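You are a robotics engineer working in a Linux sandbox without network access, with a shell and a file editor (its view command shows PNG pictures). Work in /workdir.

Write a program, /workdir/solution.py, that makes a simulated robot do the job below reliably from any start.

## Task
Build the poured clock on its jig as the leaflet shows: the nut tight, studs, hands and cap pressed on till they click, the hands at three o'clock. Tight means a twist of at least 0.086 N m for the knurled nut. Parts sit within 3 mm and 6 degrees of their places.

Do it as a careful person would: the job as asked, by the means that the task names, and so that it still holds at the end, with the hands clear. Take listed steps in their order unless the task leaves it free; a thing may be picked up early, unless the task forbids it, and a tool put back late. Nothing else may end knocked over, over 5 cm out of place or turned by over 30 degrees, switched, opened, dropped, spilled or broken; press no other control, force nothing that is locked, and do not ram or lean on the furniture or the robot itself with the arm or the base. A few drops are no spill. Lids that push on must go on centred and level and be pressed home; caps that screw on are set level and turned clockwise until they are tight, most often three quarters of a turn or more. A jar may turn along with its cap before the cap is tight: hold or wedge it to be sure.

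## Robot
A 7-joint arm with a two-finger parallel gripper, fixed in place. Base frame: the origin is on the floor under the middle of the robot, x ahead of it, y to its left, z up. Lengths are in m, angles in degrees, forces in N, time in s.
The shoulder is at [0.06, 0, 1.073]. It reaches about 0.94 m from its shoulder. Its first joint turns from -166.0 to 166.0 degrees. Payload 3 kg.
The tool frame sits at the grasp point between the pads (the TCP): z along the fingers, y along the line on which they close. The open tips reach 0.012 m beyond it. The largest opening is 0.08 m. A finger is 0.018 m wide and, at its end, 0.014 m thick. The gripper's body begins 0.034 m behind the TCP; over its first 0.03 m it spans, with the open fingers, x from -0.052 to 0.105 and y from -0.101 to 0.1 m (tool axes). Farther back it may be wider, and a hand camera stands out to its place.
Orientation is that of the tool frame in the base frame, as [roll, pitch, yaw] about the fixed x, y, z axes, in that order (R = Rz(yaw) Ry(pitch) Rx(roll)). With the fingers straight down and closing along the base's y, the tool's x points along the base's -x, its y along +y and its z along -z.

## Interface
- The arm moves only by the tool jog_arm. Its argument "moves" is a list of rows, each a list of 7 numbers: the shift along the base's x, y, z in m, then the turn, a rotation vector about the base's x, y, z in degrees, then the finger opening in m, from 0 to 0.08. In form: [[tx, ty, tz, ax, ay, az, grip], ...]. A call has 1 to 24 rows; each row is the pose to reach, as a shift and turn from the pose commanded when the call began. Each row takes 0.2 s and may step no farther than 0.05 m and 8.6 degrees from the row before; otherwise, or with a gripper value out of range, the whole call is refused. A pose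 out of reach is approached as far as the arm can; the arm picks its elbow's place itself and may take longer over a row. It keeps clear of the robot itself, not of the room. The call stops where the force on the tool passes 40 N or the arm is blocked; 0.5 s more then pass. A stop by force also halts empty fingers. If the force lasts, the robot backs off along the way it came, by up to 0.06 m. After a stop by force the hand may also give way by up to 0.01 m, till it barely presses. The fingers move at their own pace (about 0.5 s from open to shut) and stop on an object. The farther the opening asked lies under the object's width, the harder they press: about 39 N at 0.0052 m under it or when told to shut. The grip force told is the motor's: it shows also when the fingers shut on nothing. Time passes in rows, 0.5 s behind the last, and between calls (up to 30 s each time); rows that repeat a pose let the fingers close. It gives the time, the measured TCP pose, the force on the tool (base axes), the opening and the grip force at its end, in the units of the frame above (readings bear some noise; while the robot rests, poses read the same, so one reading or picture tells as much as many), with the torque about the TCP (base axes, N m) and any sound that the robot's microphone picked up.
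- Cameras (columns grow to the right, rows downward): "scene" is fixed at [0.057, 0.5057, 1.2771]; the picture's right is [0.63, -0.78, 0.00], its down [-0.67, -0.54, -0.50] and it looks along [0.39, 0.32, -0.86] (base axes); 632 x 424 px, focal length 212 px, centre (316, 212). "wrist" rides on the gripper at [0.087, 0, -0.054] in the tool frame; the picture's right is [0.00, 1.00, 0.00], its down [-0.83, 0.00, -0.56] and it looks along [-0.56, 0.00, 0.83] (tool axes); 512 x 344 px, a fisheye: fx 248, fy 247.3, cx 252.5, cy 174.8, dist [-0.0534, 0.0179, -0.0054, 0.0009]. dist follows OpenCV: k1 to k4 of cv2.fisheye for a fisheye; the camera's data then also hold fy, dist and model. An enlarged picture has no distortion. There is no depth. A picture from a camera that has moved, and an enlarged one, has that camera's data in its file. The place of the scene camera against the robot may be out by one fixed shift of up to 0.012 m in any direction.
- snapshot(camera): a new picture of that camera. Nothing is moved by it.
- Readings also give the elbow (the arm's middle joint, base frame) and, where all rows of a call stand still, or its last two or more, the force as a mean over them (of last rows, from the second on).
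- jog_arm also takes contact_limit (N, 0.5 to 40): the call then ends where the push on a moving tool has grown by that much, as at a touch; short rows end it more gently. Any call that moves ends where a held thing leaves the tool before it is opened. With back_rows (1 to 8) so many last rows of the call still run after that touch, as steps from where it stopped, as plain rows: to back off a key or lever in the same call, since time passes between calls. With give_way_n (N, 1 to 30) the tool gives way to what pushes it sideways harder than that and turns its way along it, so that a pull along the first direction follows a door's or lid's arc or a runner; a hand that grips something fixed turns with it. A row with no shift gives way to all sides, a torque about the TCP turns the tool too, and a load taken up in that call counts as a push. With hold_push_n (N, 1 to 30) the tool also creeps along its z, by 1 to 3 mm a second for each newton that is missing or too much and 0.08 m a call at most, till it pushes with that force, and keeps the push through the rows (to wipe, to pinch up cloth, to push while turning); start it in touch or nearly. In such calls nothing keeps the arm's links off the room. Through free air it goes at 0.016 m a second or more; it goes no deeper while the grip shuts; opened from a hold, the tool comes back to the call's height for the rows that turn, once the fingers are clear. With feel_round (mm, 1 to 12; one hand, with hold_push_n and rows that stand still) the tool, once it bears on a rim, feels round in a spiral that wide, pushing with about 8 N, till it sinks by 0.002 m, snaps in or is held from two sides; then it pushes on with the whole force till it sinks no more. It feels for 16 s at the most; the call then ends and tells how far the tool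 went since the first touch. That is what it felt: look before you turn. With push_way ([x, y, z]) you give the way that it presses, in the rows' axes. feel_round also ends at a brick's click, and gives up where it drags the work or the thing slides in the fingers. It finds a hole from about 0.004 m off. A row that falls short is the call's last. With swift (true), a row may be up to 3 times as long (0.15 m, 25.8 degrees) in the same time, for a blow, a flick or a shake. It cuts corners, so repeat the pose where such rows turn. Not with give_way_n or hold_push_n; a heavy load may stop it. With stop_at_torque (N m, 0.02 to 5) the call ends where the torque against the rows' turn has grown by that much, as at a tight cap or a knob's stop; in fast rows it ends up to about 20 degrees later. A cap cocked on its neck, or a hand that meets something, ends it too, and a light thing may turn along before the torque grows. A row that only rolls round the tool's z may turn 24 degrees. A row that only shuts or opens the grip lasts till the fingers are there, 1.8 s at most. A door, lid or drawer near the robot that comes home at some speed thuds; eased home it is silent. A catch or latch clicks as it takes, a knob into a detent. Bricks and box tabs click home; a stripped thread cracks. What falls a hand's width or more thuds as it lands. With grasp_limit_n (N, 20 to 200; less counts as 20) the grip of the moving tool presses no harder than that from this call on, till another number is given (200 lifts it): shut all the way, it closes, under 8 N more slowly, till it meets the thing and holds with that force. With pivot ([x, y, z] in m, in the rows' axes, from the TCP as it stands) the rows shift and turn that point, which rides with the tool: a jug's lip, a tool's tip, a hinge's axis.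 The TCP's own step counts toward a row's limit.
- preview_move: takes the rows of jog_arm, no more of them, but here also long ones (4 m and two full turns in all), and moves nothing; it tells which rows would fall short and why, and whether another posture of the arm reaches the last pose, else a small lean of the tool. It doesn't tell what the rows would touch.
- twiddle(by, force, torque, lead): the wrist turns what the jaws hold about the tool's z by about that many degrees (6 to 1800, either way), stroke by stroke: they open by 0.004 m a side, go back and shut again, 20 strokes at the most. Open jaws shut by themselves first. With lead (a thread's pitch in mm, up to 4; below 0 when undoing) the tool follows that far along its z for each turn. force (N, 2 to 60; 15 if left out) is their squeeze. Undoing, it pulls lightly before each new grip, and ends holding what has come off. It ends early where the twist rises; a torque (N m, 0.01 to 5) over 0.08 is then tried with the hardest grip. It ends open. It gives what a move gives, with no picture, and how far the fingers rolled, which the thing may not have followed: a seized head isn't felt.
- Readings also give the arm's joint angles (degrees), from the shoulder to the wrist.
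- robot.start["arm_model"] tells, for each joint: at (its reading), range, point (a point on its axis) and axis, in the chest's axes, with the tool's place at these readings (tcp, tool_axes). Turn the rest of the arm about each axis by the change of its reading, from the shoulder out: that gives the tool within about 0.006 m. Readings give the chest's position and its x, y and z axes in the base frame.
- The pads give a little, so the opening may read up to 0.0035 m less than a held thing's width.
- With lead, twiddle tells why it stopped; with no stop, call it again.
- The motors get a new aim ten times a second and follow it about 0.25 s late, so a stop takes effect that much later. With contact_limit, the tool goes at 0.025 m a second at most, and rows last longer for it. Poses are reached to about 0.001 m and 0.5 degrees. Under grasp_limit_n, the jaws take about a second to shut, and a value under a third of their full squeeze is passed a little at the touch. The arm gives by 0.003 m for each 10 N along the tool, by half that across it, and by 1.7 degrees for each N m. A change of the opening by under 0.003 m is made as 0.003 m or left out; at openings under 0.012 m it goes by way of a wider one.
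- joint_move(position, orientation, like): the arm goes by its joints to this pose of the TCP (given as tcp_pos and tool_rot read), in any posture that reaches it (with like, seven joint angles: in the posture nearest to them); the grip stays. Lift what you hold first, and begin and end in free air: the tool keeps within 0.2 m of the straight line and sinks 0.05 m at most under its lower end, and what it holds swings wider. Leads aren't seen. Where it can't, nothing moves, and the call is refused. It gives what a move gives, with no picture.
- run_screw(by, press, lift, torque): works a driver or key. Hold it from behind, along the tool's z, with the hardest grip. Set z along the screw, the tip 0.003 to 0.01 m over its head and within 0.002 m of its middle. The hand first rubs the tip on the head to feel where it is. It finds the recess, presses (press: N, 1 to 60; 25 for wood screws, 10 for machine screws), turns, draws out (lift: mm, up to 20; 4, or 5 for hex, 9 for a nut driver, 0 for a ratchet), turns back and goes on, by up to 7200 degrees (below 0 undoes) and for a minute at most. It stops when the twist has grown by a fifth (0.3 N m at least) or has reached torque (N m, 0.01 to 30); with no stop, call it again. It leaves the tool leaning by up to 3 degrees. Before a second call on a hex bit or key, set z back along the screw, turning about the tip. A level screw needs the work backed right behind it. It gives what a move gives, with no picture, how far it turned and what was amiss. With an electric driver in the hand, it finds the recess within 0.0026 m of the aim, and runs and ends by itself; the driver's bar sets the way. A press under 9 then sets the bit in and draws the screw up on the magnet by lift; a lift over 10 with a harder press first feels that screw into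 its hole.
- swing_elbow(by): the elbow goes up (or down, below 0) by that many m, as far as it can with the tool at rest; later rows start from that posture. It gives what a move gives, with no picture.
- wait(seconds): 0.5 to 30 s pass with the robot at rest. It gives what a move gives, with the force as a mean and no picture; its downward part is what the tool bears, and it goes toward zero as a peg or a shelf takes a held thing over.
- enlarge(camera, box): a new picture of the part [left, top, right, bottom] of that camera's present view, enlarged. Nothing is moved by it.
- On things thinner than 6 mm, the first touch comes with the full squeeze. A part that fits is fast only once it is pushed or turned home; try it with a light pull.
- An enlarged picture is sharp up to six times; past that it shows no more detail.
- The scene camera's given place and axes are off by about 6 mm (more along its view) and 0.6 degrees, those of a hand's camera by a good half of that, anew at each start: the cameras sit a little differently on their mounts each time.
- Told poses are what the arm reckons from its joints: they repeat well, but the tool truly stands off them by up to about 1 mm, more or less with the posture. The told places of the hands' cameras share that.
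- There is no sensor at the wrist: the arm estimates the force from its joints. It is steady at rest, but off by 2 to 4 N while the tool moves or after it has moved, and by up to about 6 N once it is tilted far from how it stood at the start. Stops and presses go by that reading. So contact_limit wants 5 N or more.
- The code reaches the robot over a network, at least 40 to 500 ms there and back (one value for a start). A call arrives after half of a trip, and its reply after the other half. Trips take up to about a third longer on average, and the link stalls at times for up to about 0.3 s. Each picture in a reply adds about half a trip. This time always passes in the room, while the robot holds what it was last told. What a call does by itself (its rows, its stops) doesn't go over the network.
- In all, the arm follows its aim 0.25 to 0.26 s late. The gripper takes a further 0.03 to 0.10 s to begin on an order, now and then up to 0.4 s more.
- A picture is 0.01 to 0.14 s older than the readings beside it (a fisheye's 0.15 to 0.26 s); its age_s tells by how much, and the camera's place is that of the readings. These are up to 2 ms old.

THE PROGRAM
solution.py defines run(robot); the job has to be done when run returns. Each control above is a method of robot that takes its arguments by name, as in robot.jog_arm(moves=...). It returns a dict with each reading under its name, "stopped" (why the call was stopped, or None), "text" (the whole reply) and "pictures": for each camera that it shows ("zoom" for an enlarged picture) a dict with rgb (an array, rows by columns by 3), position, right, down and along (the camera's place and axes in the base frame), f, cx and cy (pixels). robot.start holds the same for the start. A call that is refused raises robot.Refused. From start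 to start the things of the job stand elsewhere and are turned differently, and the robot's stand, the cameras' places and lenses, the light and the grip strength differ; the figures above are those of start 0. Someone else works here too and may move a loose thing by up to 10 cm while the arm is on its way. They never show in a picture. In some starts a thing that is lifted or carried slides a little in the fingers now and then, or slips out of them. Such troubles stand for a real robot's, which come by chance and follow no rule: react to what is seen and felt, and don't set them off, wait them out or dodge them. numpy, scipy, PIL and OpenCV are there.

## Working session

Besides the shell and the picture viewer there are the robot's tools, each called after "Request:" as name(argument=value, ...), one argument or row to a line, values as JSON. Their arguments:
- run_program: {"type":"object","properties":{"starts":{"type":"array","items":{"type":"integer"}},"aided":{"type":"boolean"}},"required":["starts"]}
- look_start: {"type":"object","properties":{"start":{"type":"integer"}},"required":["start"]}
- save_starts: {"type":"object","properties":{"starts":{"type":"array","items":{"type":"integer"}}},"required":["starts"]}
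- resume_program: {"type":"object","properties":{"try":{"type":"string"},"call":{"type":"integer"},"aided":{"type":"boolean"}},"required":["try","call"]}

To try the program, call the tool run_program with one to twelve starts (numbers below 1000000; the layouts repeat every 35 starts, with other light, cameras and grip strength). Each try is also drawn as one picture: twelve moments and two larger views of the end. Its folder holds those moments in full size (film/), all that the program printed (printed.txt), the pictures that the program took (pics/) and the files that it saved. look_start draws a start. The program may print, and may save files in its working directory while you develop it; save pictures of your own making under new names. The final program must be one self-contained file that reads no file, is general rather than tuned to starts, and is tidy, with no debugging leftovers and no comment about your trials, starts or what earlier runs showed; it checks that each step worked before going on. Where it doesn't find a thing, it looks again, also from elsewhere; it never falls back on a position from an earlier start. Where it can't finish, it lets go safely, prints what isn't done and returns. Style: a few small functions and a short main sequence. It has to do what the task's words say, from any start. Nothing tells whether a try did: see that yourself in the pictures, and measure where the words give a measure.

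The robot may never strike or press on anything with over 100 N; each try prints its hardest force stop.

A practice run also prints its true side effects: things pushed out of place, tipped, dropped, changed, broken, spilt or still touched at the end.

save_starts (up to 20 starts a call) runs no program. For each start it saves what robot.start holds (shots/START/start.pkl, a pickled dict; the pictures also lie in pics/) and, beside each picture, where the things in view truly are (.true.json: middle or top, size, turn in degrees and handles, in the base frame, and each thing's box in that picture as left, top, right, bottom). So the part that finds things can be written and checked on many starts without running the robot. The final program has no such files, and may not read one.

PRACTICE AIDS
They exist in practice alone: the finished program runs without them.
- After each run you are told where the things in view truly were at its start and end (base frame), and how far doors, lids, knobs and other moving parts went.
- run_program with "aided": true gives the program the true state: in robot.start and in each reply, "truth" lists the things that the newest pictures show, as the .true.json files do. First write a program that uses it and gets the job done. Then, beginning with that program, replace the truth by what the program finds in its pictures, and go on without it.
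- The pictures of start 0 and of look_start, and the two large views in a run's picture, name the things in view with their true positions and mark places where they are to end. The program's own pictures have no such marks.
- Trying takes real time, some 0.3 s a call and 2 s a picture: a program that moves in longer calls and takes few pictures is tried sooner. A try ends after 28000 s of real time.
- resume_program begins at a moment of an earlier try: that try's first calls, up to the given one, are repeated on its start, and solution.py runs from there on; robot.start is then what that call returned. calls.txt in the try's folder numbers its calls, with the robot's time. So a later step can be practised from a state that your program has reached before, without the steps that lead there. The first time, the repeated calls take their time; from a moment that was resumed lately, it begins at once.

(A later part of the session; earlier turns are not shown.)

```bash
cd /workdir; ls; wc -l src/*.py; cat mk.sh; cat edit1.py
```

```text
ba.py
c1.py
c2.py
c3.py
c4.py
c5.py
cal.pkl
cal0.npy
cal0b.npy
devlib.py
e1.py
e2.py
e3.py
ed31.py
ed32.py
ed33.py
ed34.py
ed35.py
ed36.py
ed37.py
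ed38.py
edit1.py
final.py
g1.py
g2.py
geo.py
ik.py
lay.pkl
lay.py
laytab.py
lg.sh
lib0.py
m1.py
m2.py
m3.py
m4.py
m5.py
m6.py
m7.py
mk.sh
mont.py
off.py
old
pics
prof.py
prof2.py
rs.py
runs
s1.py
s2.py
shots
show.py
solution.py
src
start0
sv.py
t1.py
t2.py
t3.py
t4.py
t42.py
t5.py
t6.py
t7.py
t8.py
t9.py
t_hole.py
t_tilt.py
t_turn.py
u1.py
u2.py
u3.py
u4.py
u5.py
u6.py
u7.py
u8.py
v1.py
v2.py
v3.py
v4.py
v5.py
v6.py
v7.py
v8.py
x1.py
x10.py
x11.py
x12.py
x2.py
x3.py
x4.py
x5.py
x6.py
x7.py
x8.py
x9.py
x_drop.py
x_pos.py
x_res.py
  233 src/a_base.py
  189 src/b_see.py
  110 src/c_kit.py
  250 src/d_find.py
  225 src/e_handle.py
  298 src/f_steps.py
 1305 total
#!/bin/sh
cat src/[a-y]_*.py > final.py; cat final.py devlib.py $1 > solution.py; python3 -c "import ast;ast.parse(open('/workdir/solution.py').read())"; wc -l final.py
import re
def sub(path, old, new, count=1):
    s=open(path).read()
    assert old in s, (path, old[:60])
    open(path,'w').write(s.replace(old,new,count))
def block(path, start, end, new):
    s=open(path).read(); i=s.index(start); j=s.index(end,i) if end else len(s)
    open(path,'w').write(s[:i]+new+s[j:])
A,B,C,D,E,F=[f'/workdir/src/{n}.py' for n in 'a_base b_see c_kit d_find e_handle f_steps'.split()]
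```

```bash
cd /workdir; cat src/a_base.py src/b_see.py
```

```text
"""Builds the poured clock on its jig, step by step as the leaflet shows.

Lengths are in m, angles in degrees and forces in N. The jig's frame has its origin under the
middle of the nest, x toward three o'clock and y toward twelve.
"""
from contextlib import suppress
from itertools import chain, product
from types import SimpleNamespace as Record

import cv2
import numpy as np
from scipy import ndimage
from scipy.optimize import least_squares
from scipy.signal import fftconvolve
from scipy.spatial.transform import Rotation

UP = np.array([0.0, 0.0, 1.0])
SHOULDER = np.array([0.06, 0.0, 1.073])
REACH = 0.705
TIPS = 0.012
TABLE = 0.740
TRAVEL = 0.850


class Trouble(Exception):
    """A step that did not work out."""


# ---------------------------------------------------------------- geometry

def unit(degrees):
    a = np.radians(degrees)
    return np.stack([np.cos(a), np.sin(a), 0 * a], -1)


def bearing(v):
    return np.degrees(np.arctan2(v[1], v[0]))


def wrap(degrees, period=360):
    return (degrees + period / 2) % period - period / 2


def flat(v):
    return np.linalg.norm(np.asarray(v)[..., :2], axis=-1)


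def at_height(point, z):
    return np.array([point[0], point[1], z])


def turned(*rotvec):
    return cv2.Rodrigues(np.radians(rotvec))[0]


def rotvec(axes):
    return Rotation.from_matrix(axes).as_rotvec(degrees=True)


def grid(xs, ys, z, step):
    """Points all over a level rectangle, as rows and columns."""
    x, y = np.meshgrid(*[np.linspace(a, b, round((b - a) / step) + 1) for a, b in (xs, ys)])
    return np.stack([x, y, np.full_like(x, z)], -1)


class Pose:
    """A place and three axes; pose @ x takes points or poses out of its frame, pose + v shifts it."""

    def __init__(self, pos=(0, 0, 0), axes=np.eye(3)):
        self.pos, self.axes = np.array(pos, float), axes
        self.yaw = bearing(axes[:, 0])

    def __matmul__(self, other):
        if isinstance(other, Pose):
            return Pose(self @ other.pos, self.axes @ other.axes)
        return self.pos + np.asarray(other) @ self.axes.T

    def __add__(self, shift):
        return Pose(self.pos + shift, self.axes)

    def inverse(self):
        return Pose(-self.pos @ self.axes, self.axes.T)

    def nudged(self, change):
        """Shifted along and turned about its own axes."""
        return self @ Pose(change[:3], turned(*change[3:]))

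    def apart(self, other):
        """The distance and the angle to another pose."""
        return np.linalg.norm(self.pos - other.pos), np.linalg.norm(rotvec(self.axes.T @ other.axes))

    def tilt(self):
        return np.degrees(np.arccos(min(self.axes[2, 2], 1)))


def level(pos, yaw=0.0):
    return Pose(pos, turned(0, 0, yaw))


def tool_axes(yaw, pitch=0.0, roll=0.0):
    """Fingers down with the camera looking along yaw; pitch raises the camera's side."""
    return turned(0, 0, yaw) @ turned(0, 180 + pitch, 0) @ turned(roll, 0, 0)


# ---------------------------------------------------------------- the arm

def attitude(tool):
    """The tool's lean about x and y, and its yaw."""
    axis = np.cross(tool.axes[:, 2], UP)
    lean = axis / (flat(axis) + 1e-12) * np.degrees(np.arctan2(flat(axis), -tool.axes[2, 2]))
    return np.array([lean[0], lean[1], bearing(turned(*-lean) @ tool.axes[:, 1]) - 90])


def wrist_turn(tool):
    """How far the last joint stands from the middle of its range."""
    return wrap(attitude(tool)[2] - bearing(tool.pos - SHOULDER) - 45)


def overreach(tool):
    flange = tool @ [0, 0, -0.207] - SHOULDER
    outward = flange - tool.axes[:, 2] * (flange @ tool.axes[:, 2])
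    return np.linalg.norm(flange - 0.088 * outward / np.linalg.norm(outward)) - REACH


def within_reach(tool, point):
    """The pose, leant toward the shoulder about a point as far as the arm's length calls for."""
    turn = turned(*2 * unit(bearing(point - SHOULDER) - 90))
    for _ in range(20):
        if overreach(tool) > 0:
            tool = Pose(point + turn @ (tool.pos - point), turn @ tool.axes)
    return tool


def clearances(tool, opening, points):
    """How far the points stay from the fingers, their roots, the body, the camera and the wrist."""
    half = opening / 2
    lows = np.array([[-0.009], [-0.012], [-0.024], [-0.054], [-0.06]])
    highs = np.array([[0.009, half + 0.014, TIPS], [0.012, half + 0.028, -0.008], [0.024, 0.102, -0.035],
                      [0.112, 0.025, -0.042], [0.06, 0.09, -0.1]])
    x, y, z = (tool.inverse() @ points).T
    gaps = [lows - x, x - highs[:, :1], np.abs(y) - highs[:, 1:2], z - highs[:, 2:]]
    return np.max(gaps, axis=0).min(axis=1, initial=1.0)


def path(start, goal, step, unwind=False):
    """Poses on the straight way; with unwind the tool turns the way that the last joint has room for."""
    first, way = attitude(start), goal.pos - start.pos
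    turn = wrap(attitude(goal) - first)
    if unwind:
        swing = wrist_turn(goal) - wrist_turn(start)
        turn[2] = swing + wrap(turn[2] - swing)
    count = int(max(np.linalg.norm(way) / step, np.linalg.norm(turn) / 7.5)) + 1
    states = np.linspace([*start.pos, *first], [*goal.pos, *first + turn], count + 1)[1:]
    return [Pose(state[:3], turned(*state[3:5], 0) @ tool_axes(state[5])) for state in states]


def raised(pose, z):
    return pose + max(z - pose.pos[2], 0) * UP


class Arm:
    """Moves the tool. aim is its commanded pose, pose its measured one; things are clouds of points to avoid."""

    def __init__(self, robot):
        self.robot, self.heard, self.things = robot, '', {}
        self.read(robot.start)
        self.aim, self.grip, self.rests = self.pose, min(self.opening, 0.08), 0

    def read(self, reply):
        self.reply, self.opening = reply, reply['opening']
        self.pose = Pose(reply['tcp_pos'], Rotation.from_euler('xyz', reply['tool_rot'], degrees=True).as_matrix())
        self.heard += str(reply.get('heard', ''))

    def obstacles(self):
        return np.concatenate([np.zeros((0, 3)), *self.things.values()])

    def is_clear(self, tool, opening=0.08):
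        return clearances(tool, opening, self.obstacles()).min() > 0.01

    def follow(self, steps, **options):
        """Runs through (pose, opening) steps; tells whether the last one was reached."""
        for first in range(0, len(steps), 24):
            some = steps[first:first + 24]
            rows = [[*pose.pos - self.aim.pos, *rotvec(pose.axes @ self.aim.axes.T), grip] for pose, grip in some]
            self.read(self.robot.jog_arm(moves=np.array(rows).tolist(), **options))
            self.aim, self.grip = some[-1]
            if self.reply['stopped'] or 'out of reach' in self.reply['text'] or 'hold_push_n' in options:
                self.aim, self.rests = self.pose, 0
                if 'left the tool' in str(self.reply['stopped']):
                    raise Trouble('it slipped out of the fingers')
                return False
        return True

    def move(self, goal, step=0.02, rest=0, **options):
        return self.follow([(pose, self.grip) for pose in path(self.aim, goal, step) + [goal] * rest], **options)

        self.follow([(self.aim, opening)] * 3)

    def sink(self, goal, limit=7):
        """Goes down to a pose, slowly at the end, and stops at a touch; gives how far over the pose it is then."""
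        near = goal + np.clip(self.aim.pos[2] - goal.pos[2], 0, 0.008) * UP
        poses = path(self.aim, near, 0.005) + path(near, goal, 0.0015)
        self.follow([(pose, self.grip) for pose in poses], contact_limit=limit)
        return self.pose.pos[2] - goal.pos[2]

    def settle(self):
        """Draws the aim toward the pose that is measured in free air, since the two part at each touch."""
        self.rests += 1
        gap = self.aim.inverse() @ self.pose
        self.aim = self.aim.nudged(np.r_[gap.pos, rotvec(gap.axes)] / min(self.rests, 6))

    def rise(self, z=TRAVEL):
        if self.pose.pos[2] < z - 0.005 and self.move(raised(self.aim, z), rest=1):
            self.settle()

    def unwind(self):
        """Rolls the hand to the middle of the last joint's range."""
        roll = np.mean(self.robot.start['arm_model']['range'][6]) - self.reply['joint angles'][6]
        self.follow([(self.aim @ level((0, 0, 0), angle), self.grip) for angle in np.linspace(0, roll, int(abs(roll) / 8) + 2)])

    def go(self, poses, grip):
        if not self.follow([(pose, grip) for pose in poses + poses[-1:]]):
            raise Trouble('the arm did not get where it was sent')
        self.settle()

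    def travel(self, goal, grip=None):
        """Takes the empty hand to a pose by way of a height that clears the things on the table."""
        for z in np.arange(TRAVEL, 1.0, 0.015):
            if all(map(self.is_clear, path(raised(self.aim, z), raised(goal, z), 0.045, True))):
                break
        self.rise(z)
        self.go(path(self.aim, raised(goal, z), 0.045, True) + path(raised(goal, z), goal, 0.02), grip or self.grip)


# ---------------------------------------------------------------- pictures

def lens(picture, v):
    """Pixels of points that are given in the camera's axes."""
    if picture.get('model') == 'fisheye':
        side = flat(v) + 1e-12
        angle = np.minimum(np.arctan2(side, v[..., 2]), 1.5)
        scale = angle * np.polyval([*picture['dist'][::-1], 1], angle ** 2) / side
    else:
        scale = 1 / np.maximum(v[..., 2], 1e-4)
    focal, middle = [picture['f'], picture.get('fy', picture['f'])], np.array([picture['cx'], picture['cy']])
    return v[..., :2] * scale[..., None] * focal + middle - 0.5


def camera_pose(picture):
    axes = np.array([picture['right'], picture['down'], picture['along']]).T
    return Pose(picture['position'], Rotation.from_matrix(axes).as_matrix())


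class View:
    """A picture as tones: redness and blueness against the table's colour, and brightness."""

    def __init__(self, picture, camera, table=None):
        self.picture, self.camera = picture, camera
        red, green, blue = np.log(cv2.GaussianBlur(picture['rgb'].astype(np.float32), (0, 0), 0.6) + 8).transpose(2, 0, 1)
        self.image = np.dstack([red - green, blue - green, green])
        greenish = (red - green < -0.1) & (green > 4)
        self.table = np.median(self.image[greenish], axis=0) * [1, 1, 0] if table is None else table
        self.image -= self.table

    def pixels(self, points):
        return lens(self.picture, self.camera.inverse() @ points)

    def sample(self, uv):
        return cv2.remap(self.image, uv.astype(np.float32), None, cv2.INTER_LINEAR, borderValue=(0, 0, 4.8)).transpose(2, 0, 1)

    def tones(self, points):
        return self.sample(self.pixels(points))


def ramp(value, zero, one):
    return np.clip((value - zero) / (one - zero), 0, 1)


# For each colour: how well tones suit it, and a measure that drops across a thing's outline.
GOLD = Record(share=lambda r, b, y: ramp(b, -0.3, -0.5) * ramp(y, 3.6, 3.9),
              shade=lambda r, b, y: 0.5 * r - np.maximum(b, -0.6))
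WHITE = Record(share=lambda r, b, y: ramp(b - r, -0.32, -0.22) * ramp(r, 0.06, 0.13) * ramp(y, 4.3, 4.6),
               shade=lambda r, b, y: 2 * np.minimum(r, b - r + 0.35) + 0.5 * y)
CREAM = Record(share=lambda r, b, y: ramp(y + b, 4.6, 4.9) * ramp(r, 0.03, 0.1), shade=lambda r, b, y: y + b)
BLACK = Record(share=lambda r, b, y: ramp(y, 4.6, 4.3) * ramp(r, 0.03, 0.1), shade=lambda r, b, y: -y)
SOOT = Record(share=lambda r, b, y: ramp(y, 4.7, 4.2) * ramp(b - r, -0.35, -0.25) * ramp(r, 0.03, 0.1), shade=BLACK.shade)
DARK = Record(share=lambda r, b, y: ramp(y, 4.8, 3.5), shade=BLACK.shade)
BRIGHT = Record(shade=lambda r, b, y: y)
UNLIKE_OUTSIDE = Record(shade=lambda r, b, y: np.abs(y - y[:, -2:-1]) + 2 * np.abs(r - r[:, -2:-1]))
WOOD = Record(share=lambda r, b, y: ramp(b - r, -0.22, -0.32) * ramp(y, 4.2, 4.5))
NOT_TABLE = Record(share=lambda r, b, y: ramp(np.hypot(r, b), 0.07, 0.14))
WOOD_ON_TABLE = Record(share=lambda *tones: WOOD.share(*tones) + NOT_TABLE.share(*tones) / 2)


class Eye:
    """The camera on the hand."""

    def __init__(self, arm):
        self.arm, self.table = arm, None
        self.optics = arm.robot.start['pictures']['wrist']
        self.told = self.mount = arm.pose.inverse() @ camera_pose(self.optics)

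    def enlarge(self, box):
        picture = self.arm.robot.enlarge(camera='wrist', box=[int(b) for b in box])['pictures']['zoom']
        tool = Pose(self.arm.pose.pos, camera_pose(picture).axes @ self.told.axes.T)
        view = View(picture, tool @ self.mount, self.table)
        self.table, view.tool = view.table, tool
        return view

    def zoom(self, point, radius):
        """An enlarged picture of the surroundings of a point."""
        ring = point + radius * unit(np.arange(0, 360, 30.0))
        uv = lens(self.optics, (self.arm.pose @ self.mount).inverse() @ ring)
        size = np.array(self.optics['rgb'].shape[1::-1])
        middle, half = np.clip((uv.min(0) + uv.max(0)) / 2, 20, size - 20), max(np.ptp(uv, axis=0).max() / 2, 20)
        return self.enlarge(np.clip([middle - half, middle + half], 0, size).ravel())


# ---------------------------------------------------------------- finding shapes

def around(point, radius, step):
    return point + grid((-radius, radius), (-radius, radius), 0, step)


def footprint(kind, axes, step):
    """A kernel that gives 1 where the kind's colour fills its outline from above, and not the margin."""
    margin = round(kind.margin / step)
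    half = int(kind.size / step) + margin + 2
    inside = np.zeros((2 * half + 1, 2 * half + 1), np.uint8)
    for value, solids in ((1, kind.solids), (0, kind.holes)):
        for solid in solids:
            corners = ((solid @ axes.T)[:, :2] / step + half) * 16
            cv2.fillConvexPoly(inside, cv2.convexHull(corners.astype(np.int32)), value, shift=4)
    rim = cv2.dilate(inside, cv2.getStructuringElement(cv2.MORPH_ELLIPSE, (2 * margin + 1,) * 2)) - inside
    return (inside / inside.sum() - rim / rim.sum()).astype(np.float32)


def matches(views, kind, point, radius, step, postures, heights=(0,)):
    """(score, pose) of the places round a point that look like the kind, best first."""
    kernels = np.array([footprint(kind, axes, step) for axes in postures])
    half = kernels.shape[1] // 2
    planes = [around(point + z * UP, radius + half * step, step) for z in heights]
    seen = np.float32([np.mean([kind.colour.share(*view.tones(plane)) for view in views], axis=0) for plane in planes])
    scores = np.stack([fftconvolve(seen, kernel[None, ::-1, ::-1], 'valid', axes=(1, 2)) for kernel in kernels], 1)
    best, found = scores.max(axis=(0, 1)), []
    for row, column in np.argwhere((best == ndimage.maximum_filter(best, 2 * half // 3)) & (best > 0.25)):
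        height, posture = divmod(scores[..., row, column].argmax(), len(postures))
        found.append((best[row, column], Pose(planes[height][row + half, column + half], postures[posture])))
    return sorted(found, key=lambda match: -match[0])


def outline(view, solids):
    """Marks along the solids' joint outline in a picture: their weights on all corners, and their normals."""
    pixels = [view.pixels(solid).astype(np.float32) for solid in solids]
    hulls = [cv2.convexHull(uv, returnPoints=False)[:, 0] for uv in pixels]
    firsts = np.cumsum([0] + [len(solid) for solid in solids])
    size = np.array(view.image.shape[1::-1])
    weights, normals = [], []
    for k, (corners, a) in enumerate(zip(pixels, hulls)):
        b = np.roll(a, -1)
        sides = corners[b] - corners[a]
        ends = np.cumsum(flat(sides))
        spots = np.linspace(0, ends[-1], int(np.clip(ends[-1] / 4, 24, 300)), endpoint=False)
        side = np.searchsorted(ends, spots, side='right')
        share = 1 - (ends[side] - spots) / flat(sides)[side]
        uv = corners[a[side]] + share[:, None] * sides[side]
        free = np.all((uv > 3) & (uv < size - 4), axis=1)
        for other in set(range(len(solids))) - {k}:
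            hull = pixels[other][hulls[other]]
            free &= [cv2.pointPolygonTest(hull, (x, y), True) < -2 for x, y in uv.tolist()]
        mix = np.zeros((len(spots), firsts[-1]))
        mix[np.arange(len(spots)), firsts[k] + a[side]] = 1 - share
        mix[np.arange(len(spots)), firsts[k] + b[side]] = share
        weights.append(mix[free])
        normals.append((sides[side] / flat(sides)[side, None] @ [[0, -1], [1, 0]])[free])
    return np.concatenate(weights), np.concatenate(normals)


def trace(view, kind, pose, reach):
    """The edges that a picture shows within reach of the outline of a kind in this pose."""
    mix, normals = outline(view, [pose @ solid for solid in kind.solids])
    if not len(mix):
        return None
    marks = mix @ np.concatenate(kind.solids)
    scale = (view.camera.inverse() @ pose @ marks)[:, 2] / view.picture['f']
    across = np.linspace(-1, 1, 41)
    steps = across * np.maximum(reach / scale, 3)[:, None]
    uv = view.pixels(pose @ marks)
    lines = uv[:, None] + steps[..., None] * normals[:, None]
    strips = [view.sample(lines + shift * normals[:, None, ::-1] * [1, -1]) for shift in (-1.5, 0, 1.5)]
    drop = -ndimage.gaussian_filter1d(kind.colour.shade(*np.mean(strips, axis=0)), 1.5, axis=1, order=1) * (1 - across ** 2 / 2)
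    near = np.abs(np.arange(41) - drop.argmax(1)[:, None]) < 5
    peak = np.maximum(drop - drop.max(1, keepdims=True) / 2, 0) * near + 1e-12
    found = uv + normals * ((peak * steps).sum(1) / peak.sum(1))[:, None]
    return Record(view=view, marks=marks, found=found, pull=normals * scale[:, None], contrast=ramp((drop * near).sum(1), 0, 0.15))


def fit(views, kind, guess, spread, reaches=(0.003, 0.001, 0.0006)):
    """The pose whose outline suits the pictures, and the share of that outline which they show.

    spread tells how far the pose may stray from the guess along and about its own axes. A seventh value
    lets the pictures disagree as they would if the camera were slightly turned on its mount."""
    def pose_in(view, trial):
        return guess.nudged(trial[:6] * spread) + 0.01 * trial[6] * np.cross(UP, view.camera.pos - middle)

    def gaps(trial):
        return np.concatenate([((t.view.pixels(pose_in(t.view, trial) @ t.marks) - t.found) * t.pull).sum(1) for t in traces])

    values, middle = np.zeros(7), np.mean([view.camera.pos for view in views], axis=0)
    for reach in reaches:
        traces = list(filter(None, [trace(view, kind, pose_in(view, values), reach) for view in views]))
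        if not traces:
            return guess, 0.0
        contrast, gap, change = np.concatenate([t.contrast for t in traces]), gaps(values), np.zeros(7)
        slopes = np.array([(gaps(values + d) - gap) * 100 for d in np.eye(7) / 100]).T
        for leeway in reach * np.array([1, 0.5, 0.3, 0.2, 0.15, 0.15]):
            trust = (contrast / (1 + ((gap + slopes @ change) / leeway) ** 2) ** 2)[:, None] * slopes / 0.0005 ** 2
            change = -np.linalg.solve(trust.T @ slopes + np.eye(7), trust.T @ gap + values)
        values = values + change
    pixel = np.concatenate([flat(t.pull) for t in traces])
    return guess.nudged(values[:6] * spread), np.mean(contrast * (np.abs(gaps(values)) < 0.00025 + pixel))
```

```bash
cd /workdir; cat src/c_kit.py src/d_find.py
```

```text
# ---------------------------------------------------------------- the kit

def disc(radius, *heights, at=(0.0, 0.0)):
    """Corners of a disc, or with two heights of a cylinder."""
    return np.concatenate([radius * unit(np.arange(0, 360, 10.0)) + [*at, z] for z in heights])


def block(xs, ys, zs):
    return np.array(list(product(xs, ys, zs)))


def all_round(step, axes=np.eye(3)):
    return [turned(0, 0, yaw) @ axes for yaw in range(0, 360, step)]


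def grips(width, tips=-0.0015, turns=range(0, 360, 15), x=0.0):
    """Ways to grip a part: the tool's yaw, the width between the pads, and where the fingertips go."""
    return [(turn, width, np.array([x, 0, tips])) for turn in turns]


def kind(name, colour, solids, holes=(), margin=0.003, postures=(np.eye(3),), **traits):
    """A kind of thing, made of convex solids. A part's origin is the middle of where it is gripped.

    squeeze: the opening asked to hold it; seat: its origin's height once it is fitted; snug: how far over
    its seat it first bears when it has found its way in; tipped: by how much it has fallen over."""
    corners = np.concatenate(solids)
    traits = {'squeeze': 0.0, 'snug': 0.002, 'tipped': 0, **traits}
    return Record(name=name, colour=colour, solids=solids, holes=holes, margin=margin, postures=postures,
                  corners=corners, size=np.linalg.norm(corners, axis=1).max(), top=corners[:, 2].max(),
                  bottom=corners[:, 2].min(), width=np.ptp(corners[:, 1]), **traits)


def fallen(upright, tipped):
    """The kind tipped over by so many degrees, with its foot toward x."""
    solids = [solid @ turned(0, tipped, 0) for solid in upright.solids]
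    corners, ways = np.concatenate(solids), []
    for turn in range(0, 360, 15):
        across, along = unit(turn + 90.0), unit(float(turn))
        low, high = np.percentile(corners @ across, (0, 100))
        tips = (low + high) / 2 * across + 0.002 * along[0] * along + (corners[:, 2].min() + 0.002) * UP
        ways.append((turn, high - low, tips))
    return kind(upright.name, upright.colour, solids, postures=all_round(10), tipped=tipped,
                grips=ways + grips(0.009, 0.0032, (90, 270)) * (tipped == 90),
                foot=upright.bottom * turned(0, tipped, 0)[2])


def on_its_head(upright):
    return kind(upright.name, upright.colour, [solid * [1, 1, -1] for solid in upright.solids],
                grips=upright.grips, tipped=180, foot=np.array([upright.width / 2, 0, 0]))


def ring(name, colour, width, thickness, tips, **traits):
    return kind(name, colour, [disc(width / 2, -thickness / 2, thickness / 2)], [disc(0.0042, 0)],
                grips=grips(width, tips), **traits)


def stud(name, colour, width, plain):
    """plain: how little the brightness varies over its top."""
    head = np.concatenate([disc(width / 2, -0.0045, 0.0037), disc(width / 2 - 0.0008, 0.0045)])
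    peg = np.concatenate([disc(0.0025, -0.0045, -0.0097), disc(0.0015, -0.0115)])
    return kind(name, colour, [head, peg], grips=grips(width), seat=0.7895, snug=0.0059, plain=plain)


def hand(name, length, bore, seat):
    widths = (0.006, 0.003), (0.72 * length, 0.0045), (length, 0.0004)
    blade = np.concatenate([block([x], (-y, y), (-0.001, 0.001)) for x, y in widths])
    ways = [way for width, x in ((0.014, 0), (0.009, 0.02), (0.009, 0.03)) for way in grips(width, -0.0025, (0, 180), x)]
    return kind(name, WHITE, [disc(0.007, -0.003, 0.003), blade], [disc(bore / 2, 0)], postures=all_round(6),
                grips=ways, seat=seat, snug=0.005)


RACK_TOP, PLATE_TOP, NEST_TOP, REST_TOP = 0.754, 0.758, 0.763, 0.772
CASE_TOP, FACE_TOP, SPINDLE_TOP = 0.774, 0.785, 0.816
WALLS = [block(xs, ys, (-0.005, 0)) for xs, ys in (
    ((-0.034, 0.034), (-0.034, -0.029)), ((-0.034, -0.029), (-0.034, 0.034)), ((0.029, 0.034), (-0.034, 0.034)),
    ((-0.034, -0.0095), (0.029, 0.034)), ((0.0095, 0.034), (0.029, 0.034)))]
POSTS = [disc(radius, -0.005, top, at=(side * x, y)) for side in (-1, 1) for radius, top, x, y in (
    (0.006, 0.0125, 0.031, 0.0664), (0.006, 0.0125, 0.0707, 0.019), (0.006, 0.0125, 0.046, -0.046), (0.004, 0.025, 0.0288, -0.081))]
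POSTS.append(disc(0.006, -0.005, 0.0125, at=(0, -0.08)))
NEST = kind('nest', BLACK, WALLS + POSTS, margin=0.006, postures=all_round(3))
PLATE = kind('jig', WOOD_ON_TABLE, [block((-0.085, 0.085), (-0.095, 0.095), [0])], margin=0.03, postures=all_round(15)[:12])
LEAFLET_FOOT = kind('leaflet', NOT_TABLE, [block((-0.12, 0.12), (0, 0.01), [0])], margin=0.01)
RACK_HOLE = kind('hole', DARK, [disc(0.0032, 0)], margin=0.004)

HOURS = 0.06 * unit(90 - 30.0 * np.arange(13))
HALVES = [np.concatenate([disc(0.0625, -0.008, 0, at=(x, 0.0292)), block([0], [-0.1034], (-0.008, 0))]) for x in (-0.0442, 0.0442)]
FACE = kind('face', BLACK, HALVES, margin=0.015, postures=all_round(5))
RINGS = kind('face', CREAM, [disc(0.0046, 0) + mark for mark in HOURS[1:]], [disc(0.0027, 0) + mark for mark in HOURS[1:]])
RING = kind('ring', CREAM, [disc(0.0046, 0)])

CASE = np.concatenate([block((-0.028, 0.028), (-0.0265, 0.0265), (-0.0163, -0.0033)),
                       block((-0.0265, 0.0265), (-0.028, 0.028), (-0.0163, -0.0033)),
                       block((-0.0265, 0.0265), (-0.0265, 0.0265), (-0.0178, -0.0018))])
MOVEMENT = kind('movement', BLACK, [CASE], margin=0.006, postures=all_round(6)[:15], grips=grips(0.008, 0.003), seat=0.7754)
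SPINDLE = kind('spindle', BRIGHT, [disc(0.004, 0.013, 0.020), disc(0.00275, 0.020, 0.0295), disc(0.0017, 0.0295, 0.042)])
TAB_HOLE = kind('tab', UNLIKE_OUTSIDE, [disc(0.004, -0.0152, at=(0, 0.0402))])
RUBBER = ring('rubber washer', SOOT, 0.028, 0.003, tips=-0.003, squeeze=0.024, seat=0.7755)
BRASS = ring('brass washer', GOLD, 0.020, 0.0016, tips=-0.0023, squeeze=0.0165, seat=0.7858)
NUT = ring('nut', GOLD, 0.0218, 0.008, tips=-0.003, seat=0.7903)
GOLD_STUD = stud('gold stud', GOLD, 0.015, 0.045)
WHITE_STUD = stud('white stud', WHITE, 0.012, 0.024)
WHITE_STUDS = kind('studs', WHITE, [WHITE_STUD.solids[0] + HOURS[hour] for hour in range(12) if hour % 3])
HOUR_HAND = hand('hour hand', 0.040, 0.0055, 0.7992)
MINUTE_HAND = hand('minute hand', 0.054, 0.0034, 0.8065)
CAP = kind('cap', GOLD, [np.concatenate([disc(0.006, -0.0045, 0.0045), disc(0.002, 0.0063)])],
           grips=grips(0.012, -0.002), seat=0.815, snug=0.004)
FALLEN = [fallen(GOLD_STUD, 90), fallen(GOLD_STUD, 50), fallen(WHITE_STUD, 90), fallen(WHITE_STUD, 57), fallen(CAP, 90)]
PARTS = [MOVEMENT, RUBBER, BRASS, NUT, GOLD_STUD, WHITE_STUD, HOUR_HAND, MINUTE_HAND, CAP, *FALLEN]


# ---------------------------------------------------------------- looking for things

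SPOTS = [(0.0, 0.06), (0.27, 0.06), (0.27, -0.12), (0.0, -0.12), (-0.25, -0.12), (-0.25, 0.04)]
SPREAD = np.array([0.002, 0.002, 0.003, 1.5, 1.5, 4.0])
LOOSE = np.array([0.003, 0.003, 0.005, 20.0, 20.0, 6.0])


class Bench:
    """The arm and its camera, with what is known of the work."""

    def __init__(self, robot):
        self.arm = Arm(robot)
        self.eye = Eye(self.arm)
        self.jig = self.spindle = self.face = self.held = self.left_at = None
        self.surveys, self.fitted, self.sag = {}, [], 0.0

    def look(self, point, radius, height=0.15, lean=20, pitch=0, side=0.0, turn=0):
        """A picture of a point's surroundings, seen from this high and lean degrees off the vertical."""
        yaw = self.jig.yaw + 90 + turn
        sight = UP - np.tan(np.radians(lean)) * unit(yaw) + side / height * unit(yaw - 90)
        axes = tool_axes(yaw, pitch)
        for rise in np.arange(height, height + 0.2, 0.01):
            tool = within_reach(Pose(point + rise * sight - axes @ self.eye.mount.pos, axes), point)
            if self.arm.is_clear(tool):
                break
        self.arm.travel(tool)
        return self.eye.zoom(point, radius)

    def stereo(self, point, radius):
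        return [self.look(point, radius, side=side) for side in (-0.04, 0.04)]

    def survey(self, spot):
        self.surveys[spot] = self.look(self.jig @ [*spot, 0.755], 0.2, height=0.36, lean=3, pitch=20)

    def is_loose(self, point):
        return all(flat(point - place) > 0.01 for place in self.fitted)

    def sightings(self, spot, kind, z=0.755):
        """(score, pose) of what looks like a loose thing of this kind in the last survey from a spot."""
        view, middle, found = self.surveys[spot], self.jig @ [*spot, z], []
        face, leaflet = (self.arm.things.get(name, UP[None]) for name in ('face', 'leaflet'))
        painted = view.pixels(face), view.pixels(leaflet)
        for score, pose in matches([view], kind, middle, 0.22, max(kind.margin / 3, kind.size / 27), kind.postures):
            on_face, on_leaflet = (flat(pixels - view.pixels(pose.pos)).min() < 8 for pixels in painted)
            if on_face and kind is not FACE:
                ray = view.camera.pos - pose.pos
                score, pose = 0.85 * score, pose + ray * (face[0, 2] + kind.top - z) / ray[2]
            if np.abs((pose.pos - middle) @ self.jig.axes).max() < 0.165 and not on_leaflet and self.is_loose(pose.pos):
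                found.append((score, pose))
        return sorted(found, key=lambda sighting: -sighting[0])

    def search(self, kind, z=0.755):
        """Yields what may be the kind. It looks anew from each spot, the most promising first."""
        def promise(spot):
            return max([score for score, _ in self.sightings(spot, kind, z)], default=0)

        tried = []
        for least in (0.55, 0.25):
            for spot in sorted(self.surveys, key=promise, reverse=True):
                with suppress(Trouble):
                    self.survey(spot)
                for score, pose in self.sightings(spot, kind, z)[:4]:
                    if score > least and all(flat(pose.pos - place) > 0.008 for place in tried):
                        tried.append(pose.pos)
                        yield pose


def find_jig(bench):
    """Takes the jig from the scene camera's picture, then its nest from close by."""
    for attempt in range(3):
        scene = bench.arm.robot.snapshot(camera='scene')['pictures']['scene']
        plates = matches([View(scene, camera_pose(scene))], PLATE, at_height(SHOULDER, PLATE_TOP), 0.85, 0.006, PLATE.postures)
        for _, plate in plates[attempt:attempt + 1]:
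            bench.jig = level(plate.pos, bearing(plate.pos - SHOULDER) - 105)
            view = bench.look(plate.pos, 0.18, height=0.34, lean=3, pitch=20)
            for score, nest in matches([view], NEST, at_height(plate.pos, NEST_TOP), 0.09, 0.002, NEST.postures)[:1]:
                if score > 0.3:
                    return place_jig(bench, nest)
    raise Trouble('the jig was not found')


def place_jig(bench, nest):
    bench.jig = level(at_height(nest.pos, 0), nest.yaw)
    plate = grid((-0.085, 0.085), (-0.1, 0.09), PLATE_TOP, 0.006).reshape(-1, 3)
    lugs = grid((-0.105, 0.105), (-0.016, 0.006), TABLE + 0.007, 0.005).reshape(-1, 3)
    bench.arm.things['jig'] = bench.jig @ np.concatenate([plate, lugs, np.concatenate(POSTS)[::3] + NEST_TOP * UP])


def measure_jig(bench):
    guess = bench.jig + NEST_TOP * UP
    views = [bench.look(guess.pos, 0.1, height=0.22, lean=5, pitch=20, turn=turn) for turn in (0, 90)]
    nest, quality = fit(views, NEST, guess, [0.004, 0.004, 0.0005, 0.01, 0.01, 2], (0.005, 0.003, 0.001, 0.0006))
    if quality < 0.3:
        raise Trouble('the nest does not show where it should')
    place_jig(bench, nest)


def find_leaflet(bench):
    """The leaflet leans back from a foot line behind the jig."""
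    postures = [turned(0, 0, bench.jig.yaw + yaw) for yaw in range(-14, 15)]
    slope = grid((-0.5, 0.5), (0, 0.2), 0, 0.008).reshape(-1, 3)
    slope[:, 2] = slope[:, 1] / 0.72
    feet = matches([bench.surveys[SPOTS[0]]], LEAFLET_FOOT, bench.jig @ [0.03, 0.19, TABLE], 0.055, 0.002, postures)
    bench.arm.things['leaflet'] = (feet[0][1] if feet else bench.jig @ Pose([0, 0.15, TABLE])) @ slope


def face_points(face):
    points = grid((-0.11, 0.11), (-0.11, 0.1), 0, 0.005).reshape(-1, 3)
    hulls = [cv2.convexHull(half[:, :2].astype(np.float32)) for half in HALVES]
    return face @ [p for p in points if any(cv2.pointPolygonTest(hull, tuple(p[:2]), True) > -0.002 for hull in hulls)]


def ring_pose(views, guess):
    """The face's pose by the white rings round its twelve holes."""
    postures = [turned(0, 0, guess.yaw + yaw) for yaw in (-3, -1.5, 0, 1.5, 3)]
    for _, rough in matches(views, RINGS, guess.pos, 0.015, 0.001, postures, np.arange(-3, 4) * 0.003)[:1]:
        pose, quality = fit(views, RINGS, rough, [0.002, 0.002, 0.003, 1, 1, 1], (0.0015, 0.0008, 0.0005))
        if quality > 0.6:
            return pose
    raise Trouble('the face does not show where it should')


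def find_face(bench):
    """The face on its rest, by its outline."""
    for rough in bench.search(FACE, REST_TOP + 0.008):
        view = bench.look(rough.pos, 0.13, height=0.26, lean=5, pitch=20)
        for _, rough in matches([view], FACE, rough.pos, 0.03, 0.003, FACE.postures)[:1]:
            face, quality = fit([view], FACE, rough, [0.005, 0.005, 0.004, 0.01, 0.01, 4], (0.006, 0.003, 0.0015))
            if quality > 0.25:
                face = level(at_height(face.pos, REST_TOP + 0.008), face.yaw)
                bench.arm.things['face'] = face_points(face)
                return face
    raise Trouble('the face was not found')


def calibrate(bench):
    """Finds how the camera truly sits on the hand, from the face's rings seen from all sides."""
    face, eye = find_face(bench), bench.eye
    views = [bench.look(face.pos, 0.075, *stand) for stand in (
        (0.16, 20, 0, 0, -60), (0.21, 0, 20, 0, 0), (0.15, 20, 0, -0.06, 0), (0.15, 20, 0, 0.06, 0), (0.14, 25, 0, 0, 60), (0.17, 20, 0, 0, 140))]
    seen = [view.pixels(ring_pose([view], face) @ HOURS) for view in views]

    def gaps(v):
        mount, marks = eye.told.nudged(v[:6]), face.nudged([v[6], v[7], 0, 0, 0, v[8]]) @ HOURS
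        errors = [(lens(view.picture, (view.tool @ mount).inverse() @ marks) - uv) / view.picture['f'] for view, uv in zip(views, seen)]
        return np.concatenate([np.ravel(errors), v[:3] / 10, v[3:6] / 1000])

    best = least_squares(gaps, np.zeros(9), x_scale=[0.001] * 3 + [0.3] * 3 + [0.001, 0.001, 1])
    if np.std(best.fun) > 0.003:
        raise Trouble('the face moved between the pictures')
    eye.mount = eye.told.nudged(best.x[:6])


def tab_side(views, movement):
    """The movement's pose with its y axis toward the tab."""
    poses = [movement @ Pose(axes=axes) for axes in all_round(90)]
    return max(poses, key=lambda pose: fit(views, TAB_HOLE, pose, [0.001, 0.001, 0.002, 0.01, 0.01, 0.01], (0.0015, 0.0008))[1])


def best_fit(views, kind, rough):
    """The pose near a rough one that suits the pictures best; one that leans has to suit them clearly better."""
    pose, quality = fit(views, kind, rough, SPREAD)
    fits = [(level(pose.pos, pose.yaw), quality)]
    if quality < 0.85 and not kind.tipped:
        for lean in (0, 0), (25, 0), (-25, 0), (0, 25), (0, -25):
            pose, quality = fit(views, kind, rough.nudged([0, 0, 0, *lean, 0]), LOOSE, np.linspace(0.005, 0.0006, 6))
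            fits.append((pose, quality - 0.15))
    return max(fits, key=lambda found: found[1])


def stands_on_its_head(stud):
    """Tells it from the stud's height, or from the peg that shows where its plain top should be."""
    tops = [view.tones(around(stud.pose @ [0, 0, stud.kind.top], 0.003, 0.0003))[2] for view in stud.views]
    roughness = min(np.std(top - ndimage.gaussian_filter(top, 4)) for top in tops)
    return stud.pose.tilt() < 15 and (stud.pose.pos[2] < TABLE + 0.0075 or roughness > stud.kind.plain)


def examine(bench, kind, point):
    """The part that stands or lies near a point, if it is more like this kind than like any other."""
    views, parts = bench.stereo(point, kind.size + 0.025), []
    for shape in [shape for shape in PARTS if shape.colour is kind.colour]:
        step = max(shape.margin / 5, shape.size / 35)
        roughs = [rough for _, rough in matches(views, shape, point, 0.015, step, shape.postures, np.arange(-4, 7) * 0.004)]
        for rough in [rough for rough in roughs if bench.is_loose(rough.pos) or flat(rough.pos - point) < 0.004][:1]:
            pose, quality = best_fit(views, shape, rough)
            pose = tab_side(views, pose) if kind is MOVEMENT else pose
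            parts.append(Record(kind=shape, pose=pose, views=views, quality=quality - 0.04 * bool(shape.tipped)))
    part = max(parts, key=lambda part: part.quality, default=None)
    if not part or part.quality < 0.55 or part.kind.name != kind.name:
        return None
    if hasattr(part.kind, 'plain') and stands_on_its_head(part):
        part.kind, part.pose = on_its_head(part.kind), level(part.pose.pos - 0.0008 * UP)
    return part


def find(bench, kind, goal):
    """A loose part of this kind. After trouble it may be at its goal, or near where the hand left it."""
    left_at, bench.left_at = bench.left_at, None
    first = []
    if left_at is not None:
        bench.survey(tuple((bench.jig.inverse() @ left_at)[:2]))
        first = [Pose(goal)] if flat(left_at - goal) < 0.02 else []
    for sighting in chain(first, bench.search(kind)):
        with suppress(Trouble):
            part = examine(bench, kind, sighting.pos)
            if part:
                return part
    raise Trouble(f'no {kind.name} was found')


def on_wood(view, point):
    return WOOD.share(*view.tones(point + disc(0.012, 0)[None])).mean() > 0.6


def free_rack_hole(bench):
    """An empty hole in the rack, one toward its front if it may be."""
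    for middle in (0.2, -0.03), (0.2, -0.09), (0.2, 0.05):
        view = bench.look(bench.jig @ [*middle, RACK_TOP], 0.14, height=0.25, lean=3, pitch=20)
        holes = matches([view], RACK_HOLE, bench.jig @ [*middle, RACK_TOP], 0.12, 0.001, RACK_HOLE.postures)
        places = [bench.jig.inverse() @ hole.pos for score, hole in holes if score > 0.4 and on_wood(view, hole.pos)]
        for place in sorted([place for place in places if 0.14 < place[0] < 0.275], key=lambda place: place[1]):
            guess = Pose(bench.jig @ place)
            hole, quality = fit(bench.stereo(guess.pos, 0.02), RACK_HOLE, guess, [0.002, 0.002, 0.001, 0.01, 0.01, 0.01])
            if quality > 0.55 and abs(hole.pos[2] - RACK_TOP) < 0.002:
                return at_height(hole.pos, RACK_TOP)
    raise Trouble('the rack shows no free hole')


def open_spot(bench):
    """A place on the table in front of the jig where no part lies."""
    spots = [bench.jig @ [x, -0.175, TABLE] for x in (0, -0.05, 0.05, -0.1)]
    view = bench.look(spots[0], 0.13, height=0.25, lean=3, pitch=20)
    tones = [view.tones(around(spot, 0.03, 0.002)) for spot in spots]
    return spots[np.argmin([round(50 * (GOLD.share(*there) + WHITE.share(*there)).mean()) for there in tones])]


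def clutter(bench, part):
    """Points on the wood and the other parts that the pictures show beside a part; the jig's flat lugs are none."""
    points = []
    for z, colours in ((RACK_TOP, [WOOD]), (part.pose.pos[2] + 0.003, [GOLD, WHITE])):
        plane = around(at_height(part.pose.pos, z), 0.035, 0.0015)
        taken = np.min([sum(colour.share(*view.tones(plane)) for colour in colours) for view in part.views], axis=0) > 0.6
        lugs = np.all(np.abs((bench.jig.inverse() @ plane)[..., :2] + [0, 0.005]) < [0.11, 0.016], axis=-1)
        points += list(plane[ndimage.binary_opening(taken) & ~lugs])
    for view, solid in product(part.views, part.kind.solids):
        hull = cv2.convexHull(view.pixels(part.pose @ solid).astype(np.float32))
        points = [p for p in points if cv2.pointPolygonTest(hull, tuple(view.pixels(p)), True) < -5]
    return np.reshape(points, (-1, 3))
```

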